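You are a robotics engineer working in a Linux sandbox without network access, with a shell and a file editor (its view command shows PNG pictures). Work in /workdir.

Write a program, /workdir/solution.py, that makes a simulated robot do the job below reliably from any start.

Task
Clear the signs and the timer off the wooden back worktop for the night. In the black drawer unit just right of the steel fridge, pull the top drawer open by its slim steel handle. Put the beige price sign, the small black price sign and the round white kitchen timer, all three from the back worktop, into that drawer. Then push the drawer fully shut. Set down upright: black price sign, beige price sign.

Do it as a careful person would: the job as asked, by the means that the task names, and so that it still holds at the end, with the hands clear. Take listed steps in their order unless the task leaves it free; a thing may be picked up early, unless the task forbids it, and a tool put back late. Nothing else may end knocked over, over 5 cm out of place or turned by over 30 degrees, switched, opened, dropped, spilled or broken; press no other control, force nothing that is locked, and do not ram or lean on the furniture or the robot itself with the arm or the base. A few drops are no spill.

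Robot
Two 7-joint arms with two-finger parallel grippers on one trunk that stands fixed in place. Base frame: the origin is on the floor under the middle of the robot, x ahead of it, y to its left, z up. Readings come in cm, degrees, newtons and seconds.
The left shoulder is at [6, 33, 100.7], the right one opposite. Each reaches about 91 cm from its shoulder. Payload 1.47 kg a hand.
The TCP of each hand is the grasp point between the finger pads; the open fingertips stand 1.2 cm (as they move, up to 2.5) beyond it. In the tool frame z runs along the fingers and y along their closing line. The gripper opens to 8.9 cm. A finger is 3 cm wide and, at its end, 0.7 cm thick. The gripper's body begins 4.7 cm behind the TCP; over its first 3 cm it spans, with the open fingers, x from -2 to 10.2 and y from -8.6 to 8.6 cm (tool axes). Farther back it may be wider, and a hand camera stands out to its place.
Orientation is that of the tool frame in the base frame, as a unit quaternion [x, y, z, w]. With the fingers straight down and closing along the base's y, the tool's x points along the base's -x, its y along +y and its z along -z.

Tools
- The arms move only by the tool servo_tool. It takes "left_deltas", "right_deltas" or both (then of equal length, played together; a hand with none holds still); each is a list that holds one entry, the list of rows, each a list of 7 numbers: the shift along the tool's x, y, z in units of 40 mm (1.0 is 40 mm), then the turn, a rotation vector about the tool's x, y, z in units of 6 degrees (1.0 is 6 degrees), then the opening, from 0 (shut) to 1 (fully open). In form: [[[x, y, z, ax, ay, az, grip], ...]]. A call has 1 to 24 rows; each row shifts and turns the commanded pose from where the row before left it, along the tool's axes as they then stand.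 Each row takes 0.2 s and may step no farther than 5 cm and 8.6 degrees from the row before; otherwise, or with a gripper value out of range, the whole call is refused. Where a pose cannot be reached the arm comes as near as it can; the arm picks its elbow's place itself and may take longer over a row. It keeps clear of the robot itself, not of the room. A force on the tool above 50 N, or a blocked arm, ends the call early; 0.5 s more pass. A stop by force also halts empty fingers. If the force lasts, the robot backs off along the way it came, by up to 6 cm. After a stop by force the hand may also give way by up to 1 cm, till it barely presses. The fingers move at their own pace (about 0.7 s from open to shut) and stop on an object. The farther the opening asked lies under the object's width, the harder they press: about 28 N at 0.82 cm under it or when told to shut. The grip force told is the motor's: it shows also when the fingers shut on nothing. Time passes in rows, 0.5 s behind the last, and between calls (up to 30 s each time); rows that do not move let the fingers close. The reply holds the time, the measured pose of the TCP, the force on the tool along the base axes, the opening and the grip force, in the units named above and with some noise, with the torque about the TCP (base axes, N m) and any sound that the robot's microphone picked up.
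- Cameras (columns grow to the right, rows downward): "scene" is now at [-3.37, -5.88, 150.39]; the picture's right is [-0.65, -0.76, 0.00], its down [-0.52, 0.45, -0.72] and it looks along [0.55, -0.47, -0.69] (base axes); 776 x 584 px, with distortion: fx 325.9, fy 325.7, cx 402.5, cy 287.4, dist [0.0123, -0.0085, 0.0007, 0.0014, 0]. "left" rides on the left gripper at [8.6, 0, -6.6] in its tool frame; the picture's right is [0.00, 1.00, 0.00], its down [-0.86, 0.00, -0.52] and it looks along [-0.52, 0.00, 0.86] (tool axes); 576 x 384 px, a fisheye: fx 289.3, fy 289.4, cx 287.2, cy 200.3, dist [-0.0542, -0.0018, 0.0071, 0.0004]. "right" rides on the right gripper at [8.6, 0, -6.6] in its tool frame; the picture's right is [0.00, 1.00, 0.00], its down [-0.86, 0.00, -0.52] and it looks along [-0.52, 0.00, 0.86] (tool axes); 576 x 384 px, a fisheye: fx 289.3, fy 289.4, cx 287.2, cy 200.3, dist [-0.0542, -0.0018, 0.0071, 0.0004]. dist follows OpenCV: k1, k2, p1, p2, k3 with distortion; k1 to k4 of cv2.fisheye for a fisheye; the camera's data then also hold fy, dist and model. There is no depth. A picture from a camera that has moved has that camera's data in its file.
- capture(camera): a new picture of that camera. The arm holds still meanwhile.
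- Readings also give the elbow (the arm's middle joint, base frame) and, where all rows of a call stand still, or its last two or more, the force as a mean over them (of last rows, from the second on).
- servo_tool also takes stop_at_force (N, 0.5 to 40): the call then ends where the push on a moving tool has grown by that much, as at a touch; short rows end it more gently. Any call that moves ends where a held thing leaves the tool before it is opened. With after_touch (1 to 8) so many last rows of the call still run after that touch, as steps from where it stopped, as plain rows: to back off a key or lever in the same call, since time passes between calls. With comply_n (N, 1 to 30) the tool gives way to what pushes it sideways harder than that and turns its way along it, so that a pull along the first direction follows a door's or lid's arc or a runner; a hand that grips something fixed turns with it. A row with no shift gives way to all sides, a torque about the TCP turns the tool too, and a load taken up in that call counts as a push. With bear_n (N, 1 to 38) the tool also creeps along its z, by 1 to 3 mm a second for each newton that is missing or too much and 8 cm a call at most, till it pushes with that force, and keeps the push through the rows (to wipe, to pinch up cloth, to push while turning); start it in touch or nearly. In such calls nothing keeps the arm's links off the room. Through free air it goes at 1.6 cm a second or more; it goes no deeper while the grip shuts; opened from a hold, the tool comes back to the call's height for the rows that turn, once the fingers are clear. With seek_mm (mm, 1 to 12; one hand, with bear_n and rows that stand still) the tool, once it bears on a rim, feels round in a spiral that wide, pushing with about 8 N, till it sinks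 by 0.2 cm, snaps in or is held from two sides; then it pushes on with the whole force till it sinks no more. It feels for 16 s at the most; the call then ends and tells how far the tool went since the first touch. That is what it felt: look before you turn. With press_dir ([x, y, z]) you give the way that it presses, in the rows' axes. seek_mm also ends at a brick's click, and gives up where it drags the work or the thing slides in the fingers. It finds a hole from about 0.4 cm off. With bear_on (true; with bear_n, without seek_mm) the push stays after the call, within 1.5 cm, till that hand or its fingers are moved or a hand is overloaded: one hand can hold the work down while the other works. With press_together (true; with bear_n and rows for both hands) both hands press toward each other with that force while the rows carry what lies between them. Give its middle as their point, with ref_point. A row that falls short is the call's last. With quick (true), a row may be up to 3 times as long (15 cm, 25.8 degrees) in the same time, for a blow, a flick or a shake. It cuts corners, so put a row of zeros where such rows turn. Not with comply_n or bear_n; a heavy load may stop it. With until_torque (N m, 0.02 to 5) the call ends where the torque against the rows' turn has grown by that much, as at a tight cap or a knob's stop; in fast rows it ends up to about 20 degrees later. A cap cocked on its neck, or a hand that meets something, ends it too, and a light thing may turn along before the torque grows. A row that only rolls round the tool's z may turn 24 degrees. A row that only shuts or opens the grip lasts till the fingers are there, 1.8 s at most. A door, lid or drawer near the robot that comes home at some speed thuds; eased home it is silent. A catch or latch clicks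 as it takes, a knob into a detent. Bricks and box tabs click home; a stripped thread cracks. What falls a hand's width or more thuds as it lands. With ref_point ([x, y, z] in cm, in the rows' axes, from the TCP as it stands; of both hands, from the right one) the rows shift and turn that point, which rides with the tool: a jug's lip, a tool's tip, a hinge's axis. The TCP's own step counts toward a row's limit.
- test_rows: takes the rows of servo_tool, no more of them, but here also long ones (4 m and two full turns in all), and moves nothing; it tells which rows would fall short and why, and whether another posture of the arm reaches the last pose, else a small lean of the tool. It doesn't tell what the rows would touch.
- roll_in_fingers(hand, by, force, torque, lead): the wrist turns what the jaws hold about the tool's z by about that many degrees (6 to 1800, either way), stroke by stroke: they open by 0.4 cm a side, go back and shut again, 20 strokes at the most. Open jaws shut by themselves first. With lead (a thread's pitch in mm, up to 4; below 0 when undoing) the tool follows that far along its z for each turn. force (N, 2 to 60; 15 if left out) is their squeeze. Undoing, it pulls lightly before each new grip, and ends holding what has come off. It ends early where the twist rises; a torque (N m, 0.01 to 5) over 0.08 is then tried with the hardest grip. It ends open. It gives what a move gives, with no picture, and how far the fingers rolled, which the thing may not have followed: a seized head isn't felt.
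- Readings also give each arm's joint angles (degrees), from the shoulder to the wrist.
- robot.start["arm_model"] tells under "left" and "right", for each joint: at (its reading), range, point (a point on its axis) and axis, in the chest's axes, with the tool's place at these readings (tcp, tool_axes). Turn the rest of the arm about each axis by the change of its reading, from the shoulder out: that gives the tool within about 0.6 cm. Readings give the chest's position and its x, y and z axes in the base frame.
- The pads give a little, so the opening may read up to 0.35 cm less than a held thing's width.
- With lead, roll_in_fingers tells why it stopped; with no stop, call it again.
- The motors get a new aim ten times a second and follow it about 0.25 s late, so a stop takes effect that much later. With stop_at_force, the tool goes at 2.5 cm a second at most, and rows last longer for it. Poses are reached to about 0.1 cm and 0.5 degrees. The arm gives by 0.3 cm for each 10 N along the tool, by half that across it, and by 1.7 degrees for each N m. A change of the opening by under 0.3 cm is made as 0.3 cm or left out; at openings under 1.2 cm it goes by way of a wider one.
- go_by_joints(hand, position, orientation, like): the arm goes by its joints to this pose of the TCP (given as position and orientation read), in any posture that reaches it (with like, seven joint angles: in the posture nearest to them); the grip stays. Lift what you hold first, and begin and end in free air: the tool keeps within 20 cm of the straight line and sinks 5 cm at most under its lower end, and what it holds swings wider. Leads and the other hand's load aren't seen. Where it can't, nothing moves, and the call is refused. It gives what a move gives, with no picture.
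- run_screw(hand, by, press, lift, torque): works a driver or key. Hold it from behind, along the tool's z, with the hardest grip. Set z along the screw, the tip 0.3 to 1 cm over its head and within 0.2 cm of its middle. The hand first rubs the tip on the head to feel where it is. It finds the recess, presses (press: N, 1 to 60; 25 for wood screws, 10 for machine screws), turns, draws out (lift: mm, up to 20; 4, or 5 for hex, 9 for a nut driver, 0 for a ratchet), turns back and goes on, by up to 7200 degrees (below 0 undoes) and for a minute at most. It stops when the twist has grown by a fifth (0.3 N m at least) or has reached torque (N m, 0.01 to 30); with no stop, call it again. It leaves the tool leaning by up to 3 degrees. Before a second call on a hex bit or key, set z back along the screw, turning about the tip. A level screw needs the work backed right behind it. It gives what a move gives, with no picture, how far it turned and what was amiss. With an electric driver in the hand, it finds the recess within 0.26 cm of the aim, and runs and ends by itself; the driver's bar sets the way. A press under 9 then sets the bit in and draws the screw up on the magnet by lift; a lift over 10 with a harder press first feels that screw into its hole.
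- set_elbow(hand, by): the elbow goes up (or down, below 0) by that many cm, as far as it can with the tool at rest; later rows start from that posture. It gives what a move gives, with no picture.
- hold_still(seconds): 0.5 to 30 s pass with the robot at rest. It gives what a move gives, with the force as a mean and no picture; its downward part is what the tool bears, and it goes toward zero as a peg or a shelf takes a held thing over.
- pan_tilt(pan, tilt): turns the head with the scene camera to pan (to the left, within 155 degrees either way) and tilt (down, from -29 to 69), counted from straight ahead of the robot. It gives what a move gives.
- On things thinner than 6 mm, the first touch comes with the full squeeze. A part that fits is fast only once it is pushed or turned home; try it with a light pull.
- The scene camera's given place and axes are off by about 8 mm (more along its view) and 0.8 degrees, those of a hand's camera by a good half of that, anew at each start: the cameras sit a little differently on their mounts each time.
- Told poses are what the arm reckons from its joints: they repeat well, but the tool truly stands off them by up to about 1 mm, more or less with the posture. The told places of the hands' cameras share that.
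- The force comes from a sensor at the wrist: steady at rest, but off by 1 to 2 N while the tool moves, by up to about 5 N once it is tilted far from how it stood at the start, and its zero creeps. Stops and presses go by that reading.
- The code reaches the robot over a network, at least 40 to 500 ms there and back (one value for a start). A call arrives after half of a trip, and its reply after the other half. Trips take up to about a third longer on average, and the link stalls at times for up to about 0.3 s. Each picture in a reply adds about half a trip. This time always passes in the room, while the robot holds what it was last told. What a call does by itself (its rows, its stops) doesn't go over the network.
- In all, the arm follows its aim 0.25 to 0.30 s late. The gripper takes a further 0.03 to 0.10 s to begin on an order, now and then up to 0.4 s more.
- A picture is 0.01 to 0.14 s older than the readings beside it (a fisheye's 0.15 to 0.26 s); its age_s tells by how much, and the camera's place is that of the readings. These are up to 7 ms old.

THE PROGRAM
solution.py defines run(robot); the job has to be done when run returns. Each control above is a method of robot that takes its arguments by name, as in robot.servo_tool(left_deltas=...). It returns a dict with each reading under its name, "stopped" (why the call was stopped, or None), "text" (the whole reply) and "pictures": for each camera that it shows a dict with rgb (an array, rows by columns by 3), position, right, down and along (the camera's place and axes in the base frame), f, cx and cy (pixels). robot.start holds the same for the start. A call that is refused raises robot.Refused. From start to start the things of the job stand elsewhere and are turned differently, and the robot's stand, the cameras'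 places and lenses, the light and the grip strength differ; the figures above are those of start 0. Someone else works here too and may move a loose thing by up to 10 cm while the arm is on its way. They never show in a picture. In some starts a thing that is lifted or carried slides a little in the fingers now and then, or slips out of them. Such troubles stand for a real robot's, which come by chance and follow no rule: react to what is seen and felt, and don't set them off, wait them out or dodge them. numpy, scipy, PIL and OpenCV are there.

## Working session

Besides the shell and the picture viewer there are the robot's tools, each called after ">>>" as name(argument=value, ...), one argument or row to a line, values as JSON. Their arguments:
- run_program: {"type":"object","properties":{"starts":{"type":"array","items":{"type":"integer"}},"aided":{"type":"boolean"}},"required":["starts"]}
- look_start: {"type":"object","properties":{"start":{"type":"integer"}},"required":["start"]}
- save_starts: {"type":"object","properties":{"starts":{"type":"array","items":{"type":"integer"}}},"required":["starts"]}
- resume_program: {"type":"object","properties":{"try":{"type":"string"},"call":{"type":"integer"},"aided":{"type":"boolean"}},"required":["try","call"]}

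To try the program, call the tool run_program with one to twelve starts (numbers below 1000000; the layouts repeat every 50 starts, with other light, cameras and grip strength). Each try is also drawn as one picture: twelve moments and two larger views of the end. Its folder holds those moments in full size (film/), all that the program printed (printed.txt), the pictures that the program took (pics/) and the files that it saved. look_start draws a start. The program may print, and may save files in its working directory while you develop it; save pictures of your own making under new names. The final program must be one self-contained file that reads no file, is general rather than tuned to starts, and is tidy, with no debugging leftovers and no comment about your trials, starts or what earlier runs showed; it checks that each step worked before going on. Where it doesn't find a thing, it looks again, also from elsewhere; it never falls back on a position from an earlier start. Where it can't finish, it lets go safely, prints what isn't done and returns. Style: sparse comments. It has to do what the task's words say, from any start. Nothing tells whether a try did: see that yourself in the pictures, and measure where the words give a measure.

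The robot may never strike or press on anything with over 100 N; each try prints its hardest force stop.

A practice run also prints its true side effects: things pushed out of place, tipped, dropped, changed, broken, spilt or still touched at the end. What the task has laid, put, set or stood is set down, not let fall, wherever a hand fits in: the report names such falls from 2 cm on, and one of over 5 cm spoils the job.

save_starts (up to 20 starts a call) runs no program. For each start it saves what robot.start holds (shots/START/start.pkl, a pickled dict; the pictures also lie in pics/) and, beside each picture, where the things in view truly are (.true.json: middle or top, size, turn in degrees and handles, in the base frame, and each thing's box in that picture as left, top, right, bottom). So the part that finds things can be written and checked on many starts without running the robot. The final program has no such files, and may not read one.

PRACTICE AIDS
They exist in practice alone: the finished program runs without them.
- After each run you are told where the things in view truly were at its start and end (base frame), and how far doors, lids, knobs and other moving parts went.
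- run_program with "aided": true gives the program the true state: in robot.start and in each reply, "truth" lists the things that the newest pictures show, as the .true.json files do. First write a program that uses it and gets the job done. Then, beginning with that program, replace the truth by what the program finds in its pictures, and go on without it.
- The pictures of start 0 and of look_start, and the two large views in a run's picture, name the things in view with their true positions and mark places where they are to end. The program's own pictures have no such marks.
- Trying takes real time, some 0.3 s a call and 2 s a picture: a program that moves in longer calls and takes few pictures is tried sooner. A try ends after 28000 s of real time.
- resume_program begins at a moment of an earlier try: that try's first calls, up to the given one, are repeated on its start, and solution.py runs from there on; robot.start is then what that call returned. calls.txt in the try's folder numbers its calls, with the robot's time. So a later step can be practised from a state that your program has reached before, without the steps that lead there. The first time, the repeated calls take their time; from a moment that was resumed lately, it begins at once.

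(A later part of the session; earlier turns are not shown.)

```bash
cd /workdir; cat src/c_vision.py src/d_body.py
```

```text
DIRECTIONS = 16
CELL = 4
SPACING = 1.2
# Views of the counter: target, heading, pitch, distance.
SURVEY = [((0, 0, 78), 0, 35, 36), ((14, 18, 93), -20, 45, 38), ((26, 12, 93), 10, 65, 36), ((18, 8, 93), 40, 35, 40),
          ((18, -8, 93), -35, 35, 40), ((18, -22, 93), 15, 40, 38), ((20, -26, 93), -55, 42, 36)]
# A sign's card: half its width, the heights of its lower edge, its upper edge and its headline.
CARDS = {BEIGE: (6.0, 0.1, 8.3, 6.7), BLACK: (3.7, 0.3, 5.7, 3.3)}
# The evidence that a thing needs to count as found.
CONVINCING = {BEIGE: 170, BLACK: 115, TIMER: 130, MUG: 200, JUG: 170}
# Radius and height along the side; arcs, counted from the viewer; radius and height along the handle.
ROUND_THINGS = {
    TIMER: ([(3.0, 0.2), (3.2, 3.5), (3.1, 5.2)], [(3.0, 0.1, -80, 80), (3.1, 3.5, -70, 70), (2.8, 5.8, 100, 260)], []),
    MUG: ([(3.7, 0.5), (3.9, 9.2)], [(3.7, 0.3, -80, 80), (3.8, 9.5, 0, 360)], [(4.2, 8.5), (6.3, 8.3), (7.5, 6.5), (7.2, 4), (4.2, 1.7)]),
    JUG: ([(3.1, 0.3), (3.7, 3.5), (3.3, 7), (2.8, 8.3), (2.9, 10)], [(3.0, 0.4, -70, 70), (2.9, 10.1, 0, 360)], [(3.2, 9), (5.5, 9), (6.8, 7), (6.3, 4.5), (4, 2.8)]),
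}


def find_edges(rgb):
    """For each direction, the thin, sharp edges that run that way; soft shadows and highlights are left out."""
    logs = np.log(rgb.astype(np.float32) + 24)
    grey = logs.mean(2, keepdims=True)
    channels = np.concatenate([grey, cv2.GaussianBlur(logs - grey, (0, 0), 0.7)], 2)
    y, x = np.mgrid[-6:7, -6:7]
    strengths, edges = [], []
    for angle in np.arange(DIRECTIONS) * np.pi / DIRECTIONS:
        c, s = np.cos(angle), np.sin(angle)
        along, across = x * c + y * s, y * c - x * s
        kernel = across * np.exp(-across ** 2 / 1.8 - along ** 2 / 16)
        strength = np.sqrt(cv2.transform(cv2.filter2D(channels, -1, 2 * kernel / np.abs(kernel).sum()) ** 2, np.ones((1, 4))))
        far, near, other_near, other_far = (
            cv2.warpAffine(strength, np.array([(1, 0, -s * d), (0, 1, c * d)]), grey.shape[1::-1]) for d in (-3, -1, 1, 3))
        grain = cv2.medianBlur(np.minimum(strength * 2000, 255).astype(np.uint8), 29) / 2000
        ridge = strength - 1.1 * np.minimum(far, other_far)
        edges.append((strength >= np.maximum(near, other_near)) & (ridge > 0.004 + 2.2 * np.minimum(grain, 0.04)))
        strengths.append(strength)
    return np.array(edges) & (np.array(strengths) > 0.75 * np.max(strengths, 0))


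class Picture:
    """The edges that a camera sees, and how far it sees before the robot or the furniture is in the way."""

    def __init__(self, data, mount):
        axes = np.transpose([data['right'], data['down'], data['along']])
        self.camera = pose(data['position'], Rotation.from_matrix(axes).as_matrix())
        self.mount = mount
        self.rgb, self.f, self.middle = data['rgb'], data['f'], np.array([data['cx'], data['cy']])
        self.size = np.array(self.rgb.shape[1::-1])
        self.misses = np.array([cv2.distanceTransform((~edges).astype(np.uint8), cv2.DIST_L2, 3) * 4
                                for edges in find_edges(self.rgb)]).clip(0, 255).astype(np.uint8)
        angle, k = np.arccos(np.linspace(0, 1 - 1e-9, 4097)), data['dist']
        if data['model'] == 'fisheye':
            radius = angle * np.polyval([k[3], k[2], k[1], k[0], 1], angle ** 2)
        else:
            tangent = np.tan(np.minimum(angle, 1.1))
            radius = tangent * np.polyval([k[4], k[1], k[0], 1], tangent ** 2)
        self.scale = (self.f * np.where(angle < 1.1, radius / np.sin(angle), 9)).astype(np.float32)
        cells = np.stack(np.meshgrid(*(np.arange(0, n, CELL) + CELL / 2 for n in self.size)), -1) - self.middle
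        lean = np.interp(np.linalg.norm(cells, axis=2) / self.f, radius[angle < 1.1][::-1], angle[angle < 1.1][::-1])
        self.rays = np.dstack([unit(cells) * np.sin(lean)[..., None], np.cos(lean)]) @ self.camera[:3, :3].T
        self.depth = np.where(lean < 1.06, np.inf, 0)
        self.depth[[0, -1]] = self.depth[:, [0, -1]] = 0

    def hide_behind_balls(self, centres, radii):
        for centre, r in zip(apply(inverse(self.mount), centres) - self.camera[:3, 3], radii):
            if centre @ centre > (r + 1) ** 2:
                along = self.rays @ centre
                self.depth = np.minimum(self.depth, np.where(along > np.sqrt(centre @ centre - r * r), along - r, np.inf))

    def without(self, solids, grown=0.0, behind=2.5):
        """The same picture, blind to what lies this far behind the solids."""
        picture = copy.copy(self)
        for solid in solids:
            view = inverse(solid.frame) @ self.mount
            faces = np.multiply.outer((-1, 1), solid.half + (solid.rim, solid.rim, 0) + grown) - (view @ self.camera)[:3, 3]
            ends = faces[:, None, None] / (self.rays @ view[:3, :3].T + 1e-9)
            near, far = ends.min(0).max(-1), ends.max(0).min(-1)
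            picture.depth = np.minimum(picture.depth, np.where((0 < near) & (near < far), near + behind, np.inf))
        return picture

    def seen_from(self, poses):
        """The camera's place in each of these frames."""
        return apply(inverse(poses), (self.mount @ self.camera)[None, :3, 3])[:, 0]

    def project(self, poses, points):
        """Columns, rows and distances of the points of things at these poses."""
        view = (inverse(self.mount @ self.camera) @ poses).astype(np.float32)
        x, y, z = (view[:, i, :3] @ points.T.astype(np.float32) + view[:, i, 3:] for i in range(3))
        distance = np.sqrt(x * x + y * y + z * z)
        scale = self.scale[(np.maximum(z, 0) / distance * 4096).astype(np.int32)] / distance
        return x * scale + np.float32(self.middle[0]), y * scale + np.float32(self.middle[1]), distance

    def support(self, poses, outline, tolerance):
        """How much of the outline is in view, and how much of that lies on edges, within the tolerance."""
        (u, u2), (v, v2), (distance, _) = (np.split(a, 2, 1) for a in self.project(poses, np.concatenate(outline.swapaxes(0, 1))))
        du, dv = u2 - u, v2 - v
        u, v = (np.clip((a + b + 1) / 2, 0, n - 1).astype(np.int32) for a, b, n in zip((u, v), (u2, v2), self.size))
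        direction = np.rint(np.arctan2(dv, du) * (DIRECTIONS / np.pi)).astype(np.int32) % DIRECTIONS
        seen = np.sqrt(du * du + dv * dv) * (distance < self.depth[v // CELL, u // CELL])
        spread = (4 * tolerance * self.f / distance) ** 2 + 16
        match = np.exp(-0.5 * self.misses[direction, v, u].astype(np.float32) ** 2 / spread)
        return seen, match


def dashes(points, length):
    """The line through the points, cut into short pieces."""
    pieces = []
        cuts = np.linspace(a, b, 1 + max(1, round(np.linalg.norm(np.subtract(a, b)) / length)))
        pieces.append(np.stack([cuts[:-1], cuts[1:]], 1))
    return np.concatenate(pieces)


def arc(radius, z, start=0, end=360, length=1.0):
    angle = np.radians(np.linspace(start, end, 1 + round(np.radians(end - start) * radius / length)))
    return dashes(stack(radius * np.cos(angle), radius * np.sin(angle), z), 2 * length)


class Outline:
    """Edges to look for, and the share of them that a wrong place matches by chance."""

    def __init__(self, pieces, chance=0.32):
        self.edges, self.chance = np.concatenate(pieces), chance

    def fit(self, picture, poses, tolerance):
        """Pixels of the outline in view, and how many of them lie on edges."""
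        seen, match = picture.support(poses, self.edges, tolerance)
        return seen.sum(1), (seen * match).sum(1)

    def evidence(self, pictures, poses, tolerance):
        total = np.zeros(len(poses))
        for part in np.array_split(np.arange(len(poses)), 1 + len(poses) * len(self.edges) // 50000):
            for picture in pictures:
                seen, matched = self.fit(picture, poses[part], tolerance)
                total[part] += matched ** 2 / (seen + 1) - self.chance ** 2 * seen
        return total

    def share(self, pictures, T, tolerance):
        seen, matched = np.sum([self.fit(picture, T[None], tolerance) for picture in pictures], 0)[:, 0]
        return matched / (seen + 1)

    def lacking(self, picture, T, pixels, share):
        """Whether so many pixels should be in view at this pose, but less than this share is there."""
        seen, matched = self.fit(picture, shift(*grid(*[np.linspace(-0.5, 0.5, 5)] * 2)) @ T, 0.12)
        return seen.min() > pixels and (matched / seen).max() < share


class RoundOutline(Outline):
    """A round body, which looks alike from all sides, perhaps with a handle."""

    def __init__(self, side, arcs, handle):
        super().__init__([dashes([(0, sign * r, z) for r, z in side], 1.0) for sign in (-1, 1)] + [arc(*a) for a in arcs])
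        self.handle = handle and Outline([dashes([(r, 0, z) for r, z in handle], 1.0)])

    def fit(self, picture, poses, tolerance):
        x, y, _ = picture.seen_from(poses).T
        body = super().fit(picture, poses @ turn('z', np.degrees(np.arctan2(y, x))), tolerance)
        return np.add(body, self.handle.fit(picture, poses, tolerance)) if self.handle else body


class CardOutline(Outline):
    """A sign's card, with a headline on its front; an edge that runs on past the corners belongs to something else."""

    def __init__(self, name):
        half, low, high, headline = CARDS[name]
        self.plate = turn('x', -STANDS[name][3])
        corners = stack((-half, half, half, -half), 0, (low, low, high, high))
        lines = list(zip(corners, np.roll(corners, -1, 0))) + [stack((-0.75 * half, 0.75 * half), 0, headline)]
        cuts = (np.append(np.arange(8), (-2.7, -1.7, 8.7, 9.7))[:, None] + (0, 1)) / 8
        super().__init__([apply(self.plate, a + cuts[..., None] * (b - a)) for a, b in lines])
        self.top = Outline([dashes(apply(self.plate, corners[2:]), 0.7)])

    def fit(self, picture, poses, tolerance):
        seen, match = (a.reshape(len(poses), 5, -1) for a in picture.support(poses, self.edges, tolerance))
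        matched = seen * match
        runs_on = matched[..., 8:].sum(2) / (seen[..., 8:].sum(2) + 3)
        facing = -unit(picture.seen_from(poses @ self.plate))[:, 1]
        weight = np.column_stack([np.ones((len(poses), 4)), facing > 0.1]) * np.minimum(0.4 + 2 * np.abs(facing), 1)[:, None]
        return (seen[..., :8].sum(2) * weight).sum(1), (matched[..., :8].sum(2) * (1 - runs_on) * weight).sum(1)


def handle_edges(height):
    bar = [[(0.4 * side, y, height + 0.4 * side) for y in (-10, 10)] for side in (-1, 1)]
    posts = [[(x, y, height) for x in (1, 4)] for y in (-8.5, -7.5, 7.5, 8.5)]
    return [dashes(line, 2) for line in bar + posts]


def drawer_edges():
    front = [stack(4, (-24.3, -24.3, 24.3, 24.3), (72, 87.2, 87.2, 72)), stack(5.8, (-24, 24), 87.1)]
    return [dashes(line, 2) for line in front] + handle_edges(HANDLE_HEIGHT)


def counter_edges():
    lines = [[(0, -76.5, z), (0, 90, z)] for z in (88, WORKTOP)]
    lines += [[(4, y, 16), (4, y, 85)] for y in (-75.8, -24.2, 24.4)]
    lines += [[(2, 84, 5), (2, 84, 84), (2, 27, 84), (2, 27, 4), (2, 84, 4)], [(4, -75, 15), (4, 24, 15)],
              [(4.7, -37.9, 135), (4.7, -37.9, 93), (58, -37.9, 93), (58, -37.6, 135)], [(1.3, -37.8, 103), (1.3, -37.8, 135)],
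              [(7, 90, 98.2), (7, 43.8, 98.2), (30, 43.8, 98.2)], [(61, -37, WORKTOP), (61, 22, WORKTOP)]]
    return [dashes(line, 4) for line in lines] + [e for k in (1, 2, 3) for e in handle_edges(HANDLE_HEIGHT - 14.6 * k)]


def finger_edges():
    pad = OPEN / 2
    edge = dashes([(-1.42, pad, -1.9), (-1.42, pad, 1.2), (1.46, pad, 1.2), (1.5, 5.16, 1.2), (1.5, 5.3, -1.7)], 0.4)
    screw = apply(shift(1.5, 5.47, -3.3) @ turn('y', 90), arc(0.48, 0, length=0.35))
    return [part * (1, side, 1) for part in (edge, screw) for side in (-1, 1)]


OUTLINES = {**{name: CardOutline(name) for name in CARDS}, **{name: RoundOutline(*ROUND_THINGS[name]) for name in ROUND_THINGS}}
COUNTER, DRAWER, FINGERS = Outline(counter_edges(), 0.5), Outline(drawer_edges()), Outline(finger_edges())


def search(score, rows, step, tolerance, finest, count=160):
    """The best of the rows after climbing from the good ones in ever finer steps, and its score."""
    step = np.array(step, float)
    moves = stack(*grid(*[(0, -1, 1) if s else (0,) for s in step]))
    values = score(rows, tolerance)
    for _ in range(8):
        order = np.argsort(-values)
        unlike = np.unique(np.round(rows[order] / np.where(step, 1.5 * step, 1)), axis=0, return_index=True)[1]
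        rows = rows[order[np.sort(unlike)[:count]]]
        step, tolerance, count = 0.6 * step, max(0.7 * tolerance, finest), max(count // 2, 3)
        trials = rows[:, None] + moves * step
        values = score(trials.reshape(-1, len(step)), tolerance).reshape(len(rows), -1)
        rows, values = trials[np.arange(len(rows)), values.argmax(1)], values.max(1)
    return rows[values.argmax()], values.max()


def camera_offset(picture, tool):
    """How far a hand camera sits off its told place, judged by where it sees the open fingers."""
    def score(rows, tolerance):
        poses = pose(-rows @ (picture.mount @ picture.camera)[:3, :3].T) @ tool
        return FINGERS.evidence([picture], poses, tolerance) - 12 * (rows ** 2).sum(1)

    return search(score, stack(*grid(*[np.linspace(-1.5, 1.5, 11)] * 3)), (0.3, 0.3, 0.3), 0.15, 0.02, 60)[0]


def fit_counter(pictures, rows, step, tolerance, finest):
    """The pose of the pictures' frame in the counter's, and the share of the counter's edges that this explains."""
    row, _ = search(lambda r, t: COUNTER.evidence(pictures, inverse(level(r)), t), rows, step, tolerance, finest)
    return level(row), COUNTER.share(pictures, inverse(level(row)), 1.0)


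def locate(name, pictures, places, attitude):
    """The evidence for the pose near one of the places, rows of x, y and z, that fits the pictures best, and that pose."""
    lying = resting(name, attitude)
    lying = shift(*-middle(name, lying)[:2]) @ lying
    turns = {BEIGE: 40, BLACK: 30, TIMER: 1 if attitude == UPRIGHT else 16}.get(name, 8)
    index, yaw = grid(np.arange(len(places)), np.arange(turns) * 360 / turns)
    rows, allowed = stack(places[index, 0], places[index, 1], yaw, places[index, 2]), cKDTree(places)

    def score(rows, tolerance):
        evidence = OUTLINES[name].evidence(pictures, level(rows, rows[:, 3]) @ lying, tolerance)
        return np.where(allowed.query(rows[:, [0, 1, 3]])[0] < 0.8 * SPACING, evidence, -np.inf)

    row, value = search(score, rows, (SPACING, SPACING, 360 / turns % 360, 0), 0.5, 0.15, 200)
    return value, level(row, row[3]) @ lying


class Body:
    """The robot, seen from the counter's frame."""

    def __init__(self, robot):
        self.robot, self.reading = robot, robot.start
        self.arms = {hand: Arm(robot.start, hand) for hand in HANDS}
        self.opening = dict.fromkeys(HANDS, OPEN)
        self.rng = np.random.default_rng(1)
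        self.set_mount(np.eye(4))

    def set_mount(self, mount):
        self.mount = mount
        for arm in self.arms.values():
            arm.mount = mount

    def tool(self, hand):
        R = Rotation.from_quat(self.reading[hand + '_orientation']).as_matrix()
        return self.mount @ pose(self.reading[hand + '_position'], R)

    def joints(self, hand):
        return np.array(self.reading[hand + '_joint angles'], float)

    def width(self, hand):
        return self.reading[hand + '_grip_width']

    def force(self, hand):
        return self.mount[:3, :3] @ self.reading[hand + '_wrist_force']

    def servo(self, hand, rows, **options):
        """Rows of shift, turn and opening; False if something stopped the arm."""
        self.opening[hand] = rows[-1][6]
        rows = np.array(rows) / (4, 4, 4, 6, 6, 6, OPEN)
        self.reading = self.robot.servo_tool(**{hand + '_deltas': [rows.tolist()]}, **options)
        return not self.reading['stopped']

    def move(self, hand, way, step=2.5, openings=None, **options):
        """Along straight lines through the poses; False if something stopped the arm."""
        rows, now, opening = [], self.tool(hand), self.opening[hand]
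        way = np.reshape(way, (-1, 4, 4))
        for target, wanted in zip(way, [opening] * len(way) if openings is None else openings):
            distance, angle = apart(now, target)
            count = max(1, int(np.ceil(max(distance / step, angle / 6.5) - 0.01)))
            spin = rotation_vector(inverse(now) @ target) / count
            R, each = now[:3, :3], (target - now)[:3, 3] / count
            for between in np.linspace(opening, wanted, count + 1)[1:]:
                rows.append([*(each @ R), *spin, between])
                R = R @ Rotation.from_rotvec(spin, degrees=True).as_matrix()
            now, opening = target, wanted
        parts = np.array_split(np.array(rows), int(np.ceil(len(rows) / 24)))
        return all(self.servo(hand, part, **options) for part in parts)

    def arrived(self, hand, T):
        distance, angle = apart(self.tool(hand), T)
        return distance < 1.0 and angle < 5

    def grip(self, hand, opening):
        self.servo(hand, [[0] * 6 + [opening]])
        return self.width(hand)

    def bearing(self, hand, direction, force, zero):
        """Options that keep the tool pushing that way with this force over the sensor's zero."""
        return {'bear_n': force + max(-float(zero @ direction), 0),
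                'press_dir': (np.array(direction) @ self.tool(hand)[:3, :3]).tolist()}

    def press(self, hand, direction, force, seconds, zero=np.zeros(3)):
        """Creep that way till the tool bears with this force; gives the push."""
        rows = [[0] * 6 + [self.opening[hand]]] * round(seconds * 5)
        self.servo(hand, rows, **self.bearing(hand, direction, force, zero))
        return (zero - self.force(hand)) @ direction

    def travel(self, hand, goal, solids):
        """By the joints through free air; False if no way is found."""
        for _ in range(3):
            chain = self.joint_route(hand, goal, solids)
            if not chain:
                return False
            if all(self.swing(hand, a, b) for a, b in zip(chain, chain[1:])):
                return True
        return False

    def joint_route(self, hand, goal, solids):
        arm, opening = self.arms[hand], self.opening[hand]
        ends = np.array([self.joints(hand), goal])
        at_ends = arm.gaps(ends, opening, solids)

        def free(q):
            needed = (at_ends - 0.3 + 0.05 * margin * joint_distance(q[:, None], ends)[..., None]).min(1)
            return np.all(arm.gaps(q, opening, solids) > np.minimum(needed, margin), 1)

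        for margin in (2.4, 1.0, 0.2):
            chain = at_ends[1].min() > -0.3 and route(*ends, free, self.rng)
            if chain:
                return chain
        return None

    def swing(self, hand, a, b):
        """One straight move of the joints, in parts that the robot takes as asked; False if the arm does not get there."""
        arm, q = self.arms[hand], np.linspace(a, b, 15)
        tools = inverse(self.mount) @ arm.tool(q)
        places, heights = tools[:, :3, 3], apply(arm.links(q)[:, 1:], arm.points[:, None])[..., 0, 2]
        bulge = np.linalg.norm(places - np.linspace(places[0], places[-1], 15), axis=1).max()
        low = places[[0, -1], 2].min()
        sag = (heights[0] - heights).max() + low - places[0, 2]
        if bulge < 13 and places[:, 2].min() > low - 3 and sag < 5 and np.abs(a - b).max() < 150:
            try:
                self.reading = self.robot.go_by_joints(
                    hand=hand, position=places[-1].tolist(), like=b.tolist(),
                    orientation=Rotation.from_matrix(tools[-1, :3, :3]).as_quat().tolist())
                wanted, got = arm.balls(np.array([b, self.joints(hand)]), 0)[0][:, arm.elbow:]
                return not self.reading['stopped'] and np.abs(wanted - got).max() < 4
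            except self.robot.Refused:
                if joint_distance(a, b) < 25:
                    return self.move(hand, self.mount @ tools[2::3])
        return self.swing(hand, a, (a + b) / 2) and self.swing(hand, (a + b) / 2, b)
```

```bash
cd /workdir; cat src/e_watch.py
```

```text
class Room:
    """What stands where, and the arms' ways through it."""

    def __init__(self, robot):
        self.body = Body(robot)
        self.arms = self.body.arms
        self.things = {}
        self.unsure = True
        self.out = self.widest = 0.0
        self.rests = {}
        self.parked = set()

    def fixtures(self):
        return [Solid(r) for r in FURNITURE] + [Solid(r, self.body.mount) for r in [PLATE] + MAST]

    def room(self, hand):
        other = OTHER[hand]
        q = self.body.joints(other) if other in self.parked else self.rests[other]
        return self.fixtures() + self.arms[other].solids(q, OPEN)

    def others(self, name=None):
        return [s for key, T in self.things.items() if key != name for s in thing_solids(key, T)]

    def counter(self):
        """While a thing is not accounted for, the whole worktop counts as taken."""
        return supports(self.out) + drawer_solids(self.out) + self.others() + [Solid(CLUTTER)] * self.unsure

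    def screens(self):
        """The furniture that may hide a thing from view."""
        return [Solid(r) for r in ON_WORKTOP + [WORKTOP_SLAB]] + drawer_solids(self.out)[:4]

    def set_out(self, out):
        for name, T in self.things.items():
            if in_drawer(T):
                self.things[name] = shift(self.out - out) @ T
        self.out = out

    def plan_rests(self):
        x, y = grid(np.linspace(PLATE[0], PLATE[1], 16), np.linspace(PLATE[2], PLATE[3], 47))
        plate = apply(self.body.mount, stack(x, y, 0))
        self.widest = min(38.0, 2.0 - plate[np.abs(plate[:, 1]) < 26, 0].max(initial=-99))
        solids = self.fixtures() + supports(self.widest) + drawer_solids(self.widest) + [Solid(CLUTTER)]
        self.rests = {hand: rest_posture(self.arms[hand], self.arms[OTHER[hand]], solids) for hand in HANDS}

    def travel(self, hand, q):
        other = OTHER[hand]
        arm = self.arms[other].solids(self.body.joints(other), self.body.opening[other])
        return self.body.travel(hand, q, self.fixtures() + arm + self.counter())

    def park(self, hand):
        if hand not in self.parked and self.travel(hand, self.rests[hand]):
            self.parked.add(hand)
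        return hand in self.parked

    def go(self, hand, q, opening):
        """Put the other arm to rest and this one into the posture; False if no way leads there."""
        if not (self.park(OTHER[hand]) or self.park(hand) and self.park(OTHER[hand])):
            raise Failure('the idle arm finds no way to its rest')
        self.parked.discard(hand)
        if opening < self.body.opening[hand] - 0.1:
            self.body.grip(hand, opening)
        if not self.travel(hand, q):
            return False
        if opening > self.body.opening[hand] + 0.1:
            self.body.grip(hand, opening)
        return True


class Watcher(Room):
    """Keeps the room up to date from the cameras."""

    def __init__(self, robot):
        super().__init__(robot)
        self.offsets = {hand: [] for hand in HANDS}

    def picture(self, camera, data=None):
        body = self.body
        picture = Picture(data or body.robot.capture(camera=camera)['pictures'][camera], body.mount)
        if camera in HANDS:
            offsets = self.offsets[camera]
            if len(offsets) < 5 and body.width(camera) > OPEN - 0.15:
                offsets.append(camera_offset(picture, body.tool(camera)))
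            picture.camera = picture.camera @ pose(np.median(offsets or [np.zeros(3)], 0))
        for hand, arm in self.arms.items():
            centres, radii = arm.balls(body.joints(hand), OPEN)
            gripper, count = gripper_balls(body.width(hand)), len(arm.link)
            centres = np.vstack([centres[0, :count], apply(body.tool(hand), gripper[:, :3])])
            picture.hide_behind_balls(centres, np.append(radii[:count] - 1, gripper[:, 3] - 0.2))
        return picture

    def look(self, target, distance, wish):
        """A list of one picture of the target, or of none if no camera gets there."""
        rooms = {hand: self.room(hand) + self.counter() for hand in HANDS}
        now = {hand: self.body.joints(hand) for hand in HANDS}
        for hand, q in plan_views(self.arms, target, distance, wish, rooms, now):
            if self.go(hand, q, OPEN):
                return [self.picture(hand)]
        return []

    def look_along(self, target, heading, pitch, distance):
        wanted = (turn('z', heading) @ turn('y', pitch))[:3, 0]
        return self.look(target, distance, lambda directions: (angle_between(directions, wanted) / 15) ** 2)

    def look_round(self, swing):
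        inside = [((-self.out / 2, y, 80), -4 * y, 65, 34) for y in (-10, 10)] + [((4, 0, 78), -swing / 2, 35, 32)]
        views = SURVEY + inside if self.out > 15 else SURVEY
        return [picture for target, heading, pitch, distance in views
                for picture in self.look_along(target, heading + swing, pitch, distance)]

    def look_closely(self, name, former):
        """From where the thing is in plain view, and from another side than before."""
        T, solids = self.things[name], self.screens() + self.others(name)
        target, points = middle(name, T), apply(T, thing_balls(name)[::3, :3])

        def wish(directions):
            sight = points - np.arange(2, 22, 1.2)[:, None, None, None] * directions[:, None]
            hidden = gaps(sight.reshape(-1, 1, 3), np.array([0.3]), solids).min(1).reshape(sight.shape[:3]).min(0) < 0
            cost = 12 * hidden.mean(1) + (angle_between(directions, BELOW) / 25 - 1.6) ** 2
            for picture in former:
                cost += np.maximum(45 - angle_between(directions, -unit(picture.seen_from(pose(target)[None])[0])), 0) / 4
            if name in STANDS:
                cost += 12 * np.maximum(0.55 - np.abs(directions @ (T @ OUTLINES[name].plate)[:3, 1]), 0)
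            return cost

        return self.look(target, 24, wish)

    def masked(self, picture, name):
        """The picture without what the furniture and the other things hide."""
        return picture.without(self.screens()).without(self.others(name), 0.3, -99)

    def sight(self, name, pictures, attitudes, centre=np.zeros(3), radius=np.inf):
        """For each attitude the evidence and the pose that fit best, the best of them first."""
        places = np.vstack([stack(*grid(np.arange(2.4, 50, SPACING), np.arange(-37, 41, SPACING)), WORKTOP),
                            stack(*grid(np.arange(8.4 - self.out, 14, SPACING), np.arange(-19, 20, SPACING)), DRAWER_FLOOR)])
        room = gaps(places[:, None] + (0, 0, 3), np.zeros(1), self.screens() + self.others(name)).min(1)
        places = places[(room > 1.4) & (np.linalg.norm((places - centre)[:, :2], axis=1) < radius)]
        bare = places[Solid(TOWEL).distance(places) > 0.1]
        if not len(bare):
            return [(0, self.things[name])]
        pictures = [self.masked(picture, name) for picture in pictures]
        return sorted((locate(name, pictures, places if a == UPRIGHT else bare, a) for a in attitudes), key=lambda s: -s[0])

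    def find_counter(self):
        pictures = [self.picture(camera, data) for camera, data in self.body.robot.start['pictures'].items()]
        rows = stack(*grid(np.arange(-85, -25, 5), np.arange(-60, 71, 5), np.arange(-90, 91, 3)))
        for pan, needed in ((None, 0.69), (0, 0.69), (-50, 0.69), (50, 0.6)):
            if pan is not None:
                self.body.robot.pan_tilt(pan=pan, tilt=35)
                pictures.append(self.picture('scene'))
            mount, share = fit_counter(pictures, rows, (5, 5, 3), 3.0, 1.0)
            if share > needed:
                return self.body.set_mount(mount)
        raise Failure('the counter is not in sight')

    def survey(self):
        """Find the counter, then settle its place and find what stands on it from closer by."""
        self.find_counter()
        self.plan_rests()
        pictures = self.look_round(0)
        rows = stack(*grid(*[np.linspace(-3, 3, 5)] * 2, np.linspace(-2, 2, 5)))
        correction, share = fit_counter([p.without([Solid(WORKTOP_SLAB)]) for p in pictures], rows, (1.5, 1.5, 1), 1.5, 0.25)
        if share < 0.55:
            raise Failure('the counter is not where it seemed to be')
        self.body.set_mount(correction @ self.body.mount)
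        self.plan_rests()
        for picture in pictures:
            picture.mount = self.body.mount
        self.measure_drawer(pictures)
        evidence = {}
        for name in (MUG, JUG, TIMER, BEIGE, BLACK):
            evidence[name], self.things[name] = self.sight(name, pictures, [UPRIGHT])[0]
        for name in evidence:
            if evidence[name] < 1.2 * CONVINCING[name]:
                self.find(name)
        self.unsure = False

    def measure_drawer(self, pictures=()):
        outs = np.arange(-1, 44, 0.1)
        likely = np.clip(1.25 - np.abs(outs - self.out) / 12, 0.6, 1)
        for heading, pitch in ((0, 55), (-35, 45), (35, 45)):
            pictures = list(pictures) or self.look_along((-self.out, 0, HANDLE_HEIGHT), heading, pitch, 30)
            masked = [picture.without([Solid(WORKTOP_SLAB)], 1.0, 0) for picture in pictures]
            evidence = likely * DRAWER.evidence(masked, shift(-outs), 0.15)
            if evidence.max() > 140:
                return self.set_out(max(outs[evidence.argmax()], 0))
            pictures = ()
        raise Failure("the drawer's handle is not in sight")

    def confirm(self, name):
        """Look at the thing's place till pictures from several sides agree on it; gives them, or none."""
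        guess, pictures = self.things[name], []
        for count in range(1, 5):
            pictures += self.look_closely(name, pictures)
            (evidence, T), *rivals = self.sight(name, pictures, ATTITUDES[name], middle(name, guess), 15)
            if attitude_of(name, T)[0] == ON_FACE and T[:3, 0] @ guess[:3, 0] < 0:
                T = turned_round(name, T)
            if evidence > 0.3 * CONVINCING[name] * count:
                self.things[name] = T
            clear = count == 4 or all(evidence > 1.4 * rival for rival, _ in rivals)
            if count > 1 and clear and evidence > CONVINCING[name] * (0.6 + 0.2 * count):
                return pictures
        return []

    def find(self, name):
        """Confirm the thing's place; failing that, look all over for it."""
        unsure, pictures = self.unsure, self.confirm(name)
        for swing in (-25, 25):
            if not pictures:
                self.unsure = True
                _, self.things[name] = self.sight(name, self.look_round(swing), ATTITUDES[name])[0]
                pictures = self.confirm(name)
        self.unsure = unsure
        return pictures

    def strays(self, picture, name):
        """The other things that the picture does not show where they were."""
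        return {other for other, T in self.things.items()
                if other != name and OUTLINES[other].lacking(self.masked(picture, other), T, 170, 0.25)}

    def look_at(self, name):
        pictures = self.find(name)
        if not pictures:
            raise Failure(f'the {name} is not to be found')
        for other in sorted(set.union(*(self.strays(picture, name) for picture in pictures))):
            self.find(other)

    def undisturbed(self, name, hand):
        """Whether the hand that is about to take the thing sees everything still in its place."""
        picture = self.picture(hand)
        outline, pixels, share = (OUTLINES[name].top, 25, 0.78) if name in STANDS else (OUTLINES[name], 100, 0.33)
        return not (outline.lacking(self.masked(picture, name), self.things[name], pixels, share) or self.strays(picture, name))
```

```bash
cd /workdir; cat src/f_job.py
```

```text
class Job(Watcher):
    def __init__(self, robot):
        super().__init__(robot)
        self.reserved = []
        self.staged = {name: [] for name in STOWING_ORDER}
        self.alarms = dict.fromkeys(STOWING_ORDER, 0)
        self.tips = self.shoves = self.turns = 0
        self.stowed, self.settled, self.parted = set(), set(), set()

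    def slide(self, goal):
        """Take the drawer by its handle to `goal`, in as many strokes as the arms need."""
        body = self.body
        for _ in range(7):
            if abs(self.out - goal) < (2.5 if goal else 0.6):
                return
            rooms = {hand: self.room(hand) + self.others() for hand in HANDS}
            for hand, way, path, end in plan_stroke(self.arms, self.out, goal, rooms):
                if self.go(hand, path[0], HANDLE_OPENING):
                    break
            else:
                raise Failure('no arm reaches the handle')
            if body.move(hand, way[0]) and body.move(hand, way[2], stop_at_force=10) and 0.7 < body.grip(hand, 0) < 1.5:
                self.stroke(hand, way[2], end)
            body.grip(hand, HANDLE_OPENING)
            body.move(hand, body.tool(hand) @ shift(z=-7))
            self.measure_drawer()
        raise Failure('the drawer does not go where it should')

    def stroke(self, hand, start, end):
        """Gently, so that what stands in the drawer stays standing; the last of the way home goes by force."""
        body, travel = self.body, self.out - (end or min(self.out, 1.0))
        ease = (1 - np.cos(np.linspace(0, np.pi, 24)[1:])) / 2
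        if body.move(hand, shift(ease * travel) @ start) and not end:
            body.press(hand, (1, 0, 0), 14 if travel > 1.5 else 32, 3.0)
        self.set_out(self.out - (body.tool(hand) - start)[0, 3])

    def plan(self, name, detour, avoid=()):
        """The best grasp and carry: straight into the drawer, or first to a handier place."""
        T, others, bases = self.things[name], self.others(name), supports(self.out)
        rooms = {hand: self.room(hand) + drawer_solids(self.out) for hand in HANDS}
        targets = ((drawer_spots(name, self.out, avoid), 0),
                   (worktop_spots(name, self.arms, self.staged[name]), detour))
        best, least = None, np.inf
        for twists, rocks, floor in PINCH_KINDS[:None if name in STANDS and attitude_of(name, T)[0] == UPRIGHT else 1]:
            if least < floor:
                break
            found = []
            for hand, arm in self.arms.items():
                pinches = timer_pinches(T) if name == TIMER else sign_pinches(name, T, twists, rocks, arm)
                found += grasps(arm, hand, name, pinches, rooms[hand], bases, others)
            for grasp in distinct(name, found, 8):
                for spots, extra in targets:
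                    if grasp.cost + extra + 1.2 < least:
                        carry = plan_carry(self.arms[grasp.hand], grasp.path[-1], name, grasp.seat, grasp.hold,
                                           spots, rooms[grasp.hand], bases, others)
                        if carry and grasp.cost + 0.6 * carry.cost + extra < least:
                            best, least = (grasp, carry), grasp.cost + 0.6 * carry.cost + extra
        return best

    def reserve(self):
        """Keep the signs away from where the wide open hand is to leave the timer."""
        plan = self.plan(TIMER, np.inf)
        if plan:
            balls = gripper_balls(RELEASES[TIMER])
            self.reserved = thing_solids(TIMER, plan[1].end) + [
                Solid((0, 0, 0, 0, -r, 15), pose(c), r) for c, r in zip(apply(plan[1].way[-1], balls[:, :3]), balls[:, 3])]

    def holds(self, hand, name):
        return abs(self.body.width(hand) - GRIP_WIDTHS[name]) < (0.5 if name == TIMER else 0.2)

    def pick(self, name, grasp):
        body, hand = self.body, grasp.hand
        if not self.go(hand, grasp.path[0], grasp.opening):
            return False
        ready = body.move(hand, grasp.way[:3], step=1.5) and body.arrived(hand, grasp.way[2])
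        if not ready or self.alarms[name] < 3 and not self.undisturbed(name, hand):
            self.alarms[name] += ready
            body.move(hand, grasp.way[1::-1], step=1.5)
            return False
        if body.move(hand, grasp.way[-1], stop_at_force=8):
            if grasp.spans[0] > 1 and name != TIMER:
                spans = np.maximum(np.minimum(grasp.spans, grasp.opening), 1.3)
                body.move(hand, grasp.closing[[0, 0, 0, 1, 2, 3, 4, 5, 6]], step=0.3,
                          openings=np.concatenate([np.linspace(grasp.opening, spans[0], 4)[1:], spans[1:]]))
            body.grip(hand, 0)
            if self.holds(hand, name):
                return True
            body.grip(hand, grasp.opening)
        body.move(hand, grasp.way[-2::-1], step=1.5)
        return False

    def carry(self, name, grasp, way):
        """Bring the held thing to the end of the way, or back if that is barred, and set it down."""
        body, hand, end = self.body, grasp.hand, way[-1]
        if not (body.move(hand, way[1:5], step=1.5) and self.holds(hand, name)
                and body.move(hand, way[5:-4], step=1.8) and body.arrived(hand, way[-5])):
            body.grip(hand, 0)
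            here, end = np.linalg.norm((way - body.tool(hand))[1:, :3, 3], axis=1).argmin(), way[0]
            if self.holds(hand, name):
                body.move(hand, way[1:][here::-1], step=1.5)
        zero = body.force(hand)
        if self.holds(hand, name) and (body.tool(hand) - end)[2, 3] > 3.5:
            body.move(hand, shift(z=3) @ end, stop_at_force=5)
        kept = self.set_down(hand, RELEASES[name], zero)
        x, y, _, yaw = placement(body.tool(hand) @ inverse(grasp.hold))[:4]
        self.things[name] = level((x, y, yaw), WORKTOP if x > 0 else DRAWER_FLOOR)
        self.settled.discard(name)
        if x > 0:
            self.staged[name].append(self.things[name])
        elif kept:
            self.settled.add(name)
        body.move(hand, shift(z=np.clip(WORKTOP + 3 - body.tool(hand)[2, 3], 7.5, 13)) @ body.tool(hand), step=1.5)

    def set_down(self, hand, opening, zero):
        """Lower what the hand holds till it rests, and let go; False if the hand is empty."""
        body = self.body
        for _ in range(5):
            if body.width(hand) < 0.1 or body.press(hand, BELOW, 4, 3.0, zero) > 2:
                break
        kept = body.width(hand) > 0.1
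        if kept:
            body.grip(hand, opening)
        return kept

    def bear_on(self, touch, force):
        """Set the shut fingertips on the thing; gives the force sensor's zero, or None if they miss it."""
        body, hand = self.body, touch.hand
        if not self.go(hand, touch.path[0], 0):
            return None
        if body.move(hand, touch.way[0]) and body.move(hand, touch.way[1], stop_at_force=6):
            zero = body.force(hand)
            for _ in range(4):
                push = body.press(hand, BELOW, force, 3.0, zero)
                if (touch.way[2] - body.tool(hand))[2, 3] > 1.6:
                    break
                if push > force / 2:
                    return zero
        body.move(hand, touch.way[0])
        return None

    def surroundings(self, name):
        """What each hand has to keep clear of while it slides the thing, and places to slide it to."""
        inside = in_drawer(self.things[name])
        near = drawer_solids(self.out) + self.others(name) + [Solid(WORKTOP_SLAB)] * inside
        x, y = grid(np.arange(11 - self.out, -3, 2.0) if inside else np.arange(7, 24, 3.0), np.arange(-14, 15, 3.5))
        return {hand: self.room(hand) + near for hand in HANDS}, stack(x, y, DRAWER_FLOOR if inside else WORKTOP)

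    def stand_up(self, name):
        """One step toward getting a fallen sign back onto its foot; False if there is none to try."""
        attitude, frame = attitude_of(name, self.things[name])
        rooms, places = self.surroundings(name)
        righting, shoves = plan_righting(self.arms, name, attitude, frame, rooms), []
        if not righting or righting.cost > 7 or self.tips > 2:
            if self.widen(name):
                return True
            shoves = list(islice(plan_shoves(self.arms, name, attitude, frame, rooms, places), 1 + self.shoves % 4))
        if shoves:
            self.shove(name, *shoves[-1])
        elif not (righting and self.tip(name, righting)) and attitude == ON_FACE:
            self.things[name] = turned_round(name, self.things[name])
            self.turns += 1
        return bool(shoves or righting or attitude == ON_FACE and self.turns % 2)

    def shove(self, name, touch, force):
        body, hand, move = self.body, touch.hand, pose((touch.way[3] - touch.way[2])[:3, 3])
        self.tips, self.shoves = 0, self.shoves + 1
        if force:
            zero = self.bear_on(touch, force)
            if zero is None:
                return
            body.move(hand, move @ body.tool(hand), step=0.5, **body.bearing(hand, BELOW, force, zero))
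        elif self.go(hand, touch.path[0], 0):
            body.move(hand, touch.way[:4], stop_at_force=4)
        else:
            return
        body.move(hand, shift(z=11) @ body.tool(hand))
        self.things[name] = move @ self.things[name]

    def tip(self, name, touch):
        """Draw the sign's crest along till it sinks; False if the fingers find no crest."""
        attitude, frame = attitude_of(name, self.things[name])
        body, hand, depth, force = self.body, touch.hand, STANDS[name][2], RIGHTING_FORCE[attitude]
        zero = self.bear_on(touch, force)
        if zero is None:
            return False
        self.tips += 1
        top = body.tool(hand)[2, 3]
        for _ in range(round(3 * depth) + 3):
            ahead = pose(-0.5 * frame[:3, 1]) @ body.tool(hand)
            if not body.move(hand, ahead, step=0.1, **body.bearing(hand, BELOW, force, zero)):
                break
            if top - body.tool(hand)[2, 3] > SINK[attitude] * depth:
                self.things[name] = standing(name, attitude, frame)
                break
        body.move(hand, pose((0, 0, 10) - frame[:3, 1]) @ body.tool(hand), step=0.5)
        return True

    def widen(self, name):
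        """Bring a thing in the drawer away from the worktop; False if it is far enough or the drawer goes no farther."""
        T = self.things[name]
        if not in_drawer(T) or middle(name, T)[0] < -9 or self.widest - self.out < 3:
            return False
        goal, self.widest = self.widest, self.out
        self.slide(goal)
        return True

    def drag(self, name):
        """Draw the timer out of a corner; False if that is no use."""
        touch = name == TIMER and self.shoves < 3 and plan_drag(self.arms, self.things[name], *self.surroundings(name))
        if touch:
            self.shove(name, touch, 4)
        return bool(touch)

    def make_room(self, name):
        """Move a near neighbour to another place in the drawer; False if there is none to move."""
        zone = Solid((0, 0, 0, 0, -5, 5), pose(middle(name, self.things[name])), 11)
        depths = {other: ball_clearance(thing_balls(other), self.things[other][None], [zone])[0] for other in self.stowed}
        for other in sorted(depths, key=depths.get):
            if depths[other] < 0 and (name, other) not in self.parted:
                self.parted.add((name, other))
                self.look_at(other)
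                plan = self.plan(other, np.inf, [zone])
                if plan and self.pick(other, plan[0]):
                    self.carry(other, plan[0], plan[1].way)
                    return True
        return False

    def bring_in(self, name, detour):
        """Take the thing to the drawer or to a handier place; False if no hand can take it."""
        plan = self.plan(name, detour, self.reserved * (name != TIMER))
        if plan and self.pick(name, plan[0]):
            self.carry(name, plan[0], plan[1].way)
        return bool(plan)

    def put_away(self, name):
        """Look, and do the next thing that it needs, till it is seen upright in the drawer; gives the steps taken.

        What has come there by a fall is taken up and set down anew.
        """
        self.tips = self.shoves = self.turns = 0
        for step in range(18):
            self.look_at(name)
            attitude, _ = attitude_of(name, self.things[name])
            stands = attitude == UPRIGHT and in_drawer(self.things[name])
            if stands and (name in self.settled or step > 12):
                return step
            if attitude in (ON_BACK, ON_FACE):
                tried = self.stand_up(name)
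            else:
                tried = self.bring_in(name, np.inf if stands else 5 + 10 * step)
            if not (tried or self.widen(name) or self.drag(name) or self.make_room(name)):
                if stands:
                    return step
                raise Failure(f'no hand gets at the {name}')
        raise Failure(f'the {name} does not come to stand in the drawer')

    def work(self):
        self.survey()
        self.slide(min(self.widest, 29))
        self.reserve()
        todo, rounds = list(STOWING_ORDER), 0
        while todo and rounds < 9:
            name, rounds, steps = todo.pop(0), rounds + 1, 1
            self.stowed.discard(name)
            try:
                steps = self.put_away(name)
                self.stowed.add(name)
            except Failure as failure:
                print(f'Left for now: {failure}.')
            # Work on one thing may have upset or freed the others.
            todo += [other for other in STOWING_ORDER if steps and other != name and other not in todo]
        self.slide(0)
        for hand in HANDS:
            self.park(hand)

    def let_go(self):
        for hand in HANDS:
            if self.body.opening[hand] == 0:
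                self.set_down(hand, min(self.body.width(hand) + 2.5, OPEN), self.body.force(hand))
                self.body.move(hand, self.body.tool(hand) @ shift(z=-7))


def run(robot):
    job, undone = Job(robot), []
    try:
        job.work()
    except Exception as error:
        print(f'Stopped: {error}.')
        undone.append('shutting the drawer')
        job.let_go()
    undone[:0] = [f'putting away the {name}' for name in STOWING_ORDER if name not in job.stowed]
    print('Not done: ' + ', '.join(undone) + '.' if undone else 'Done.')
```

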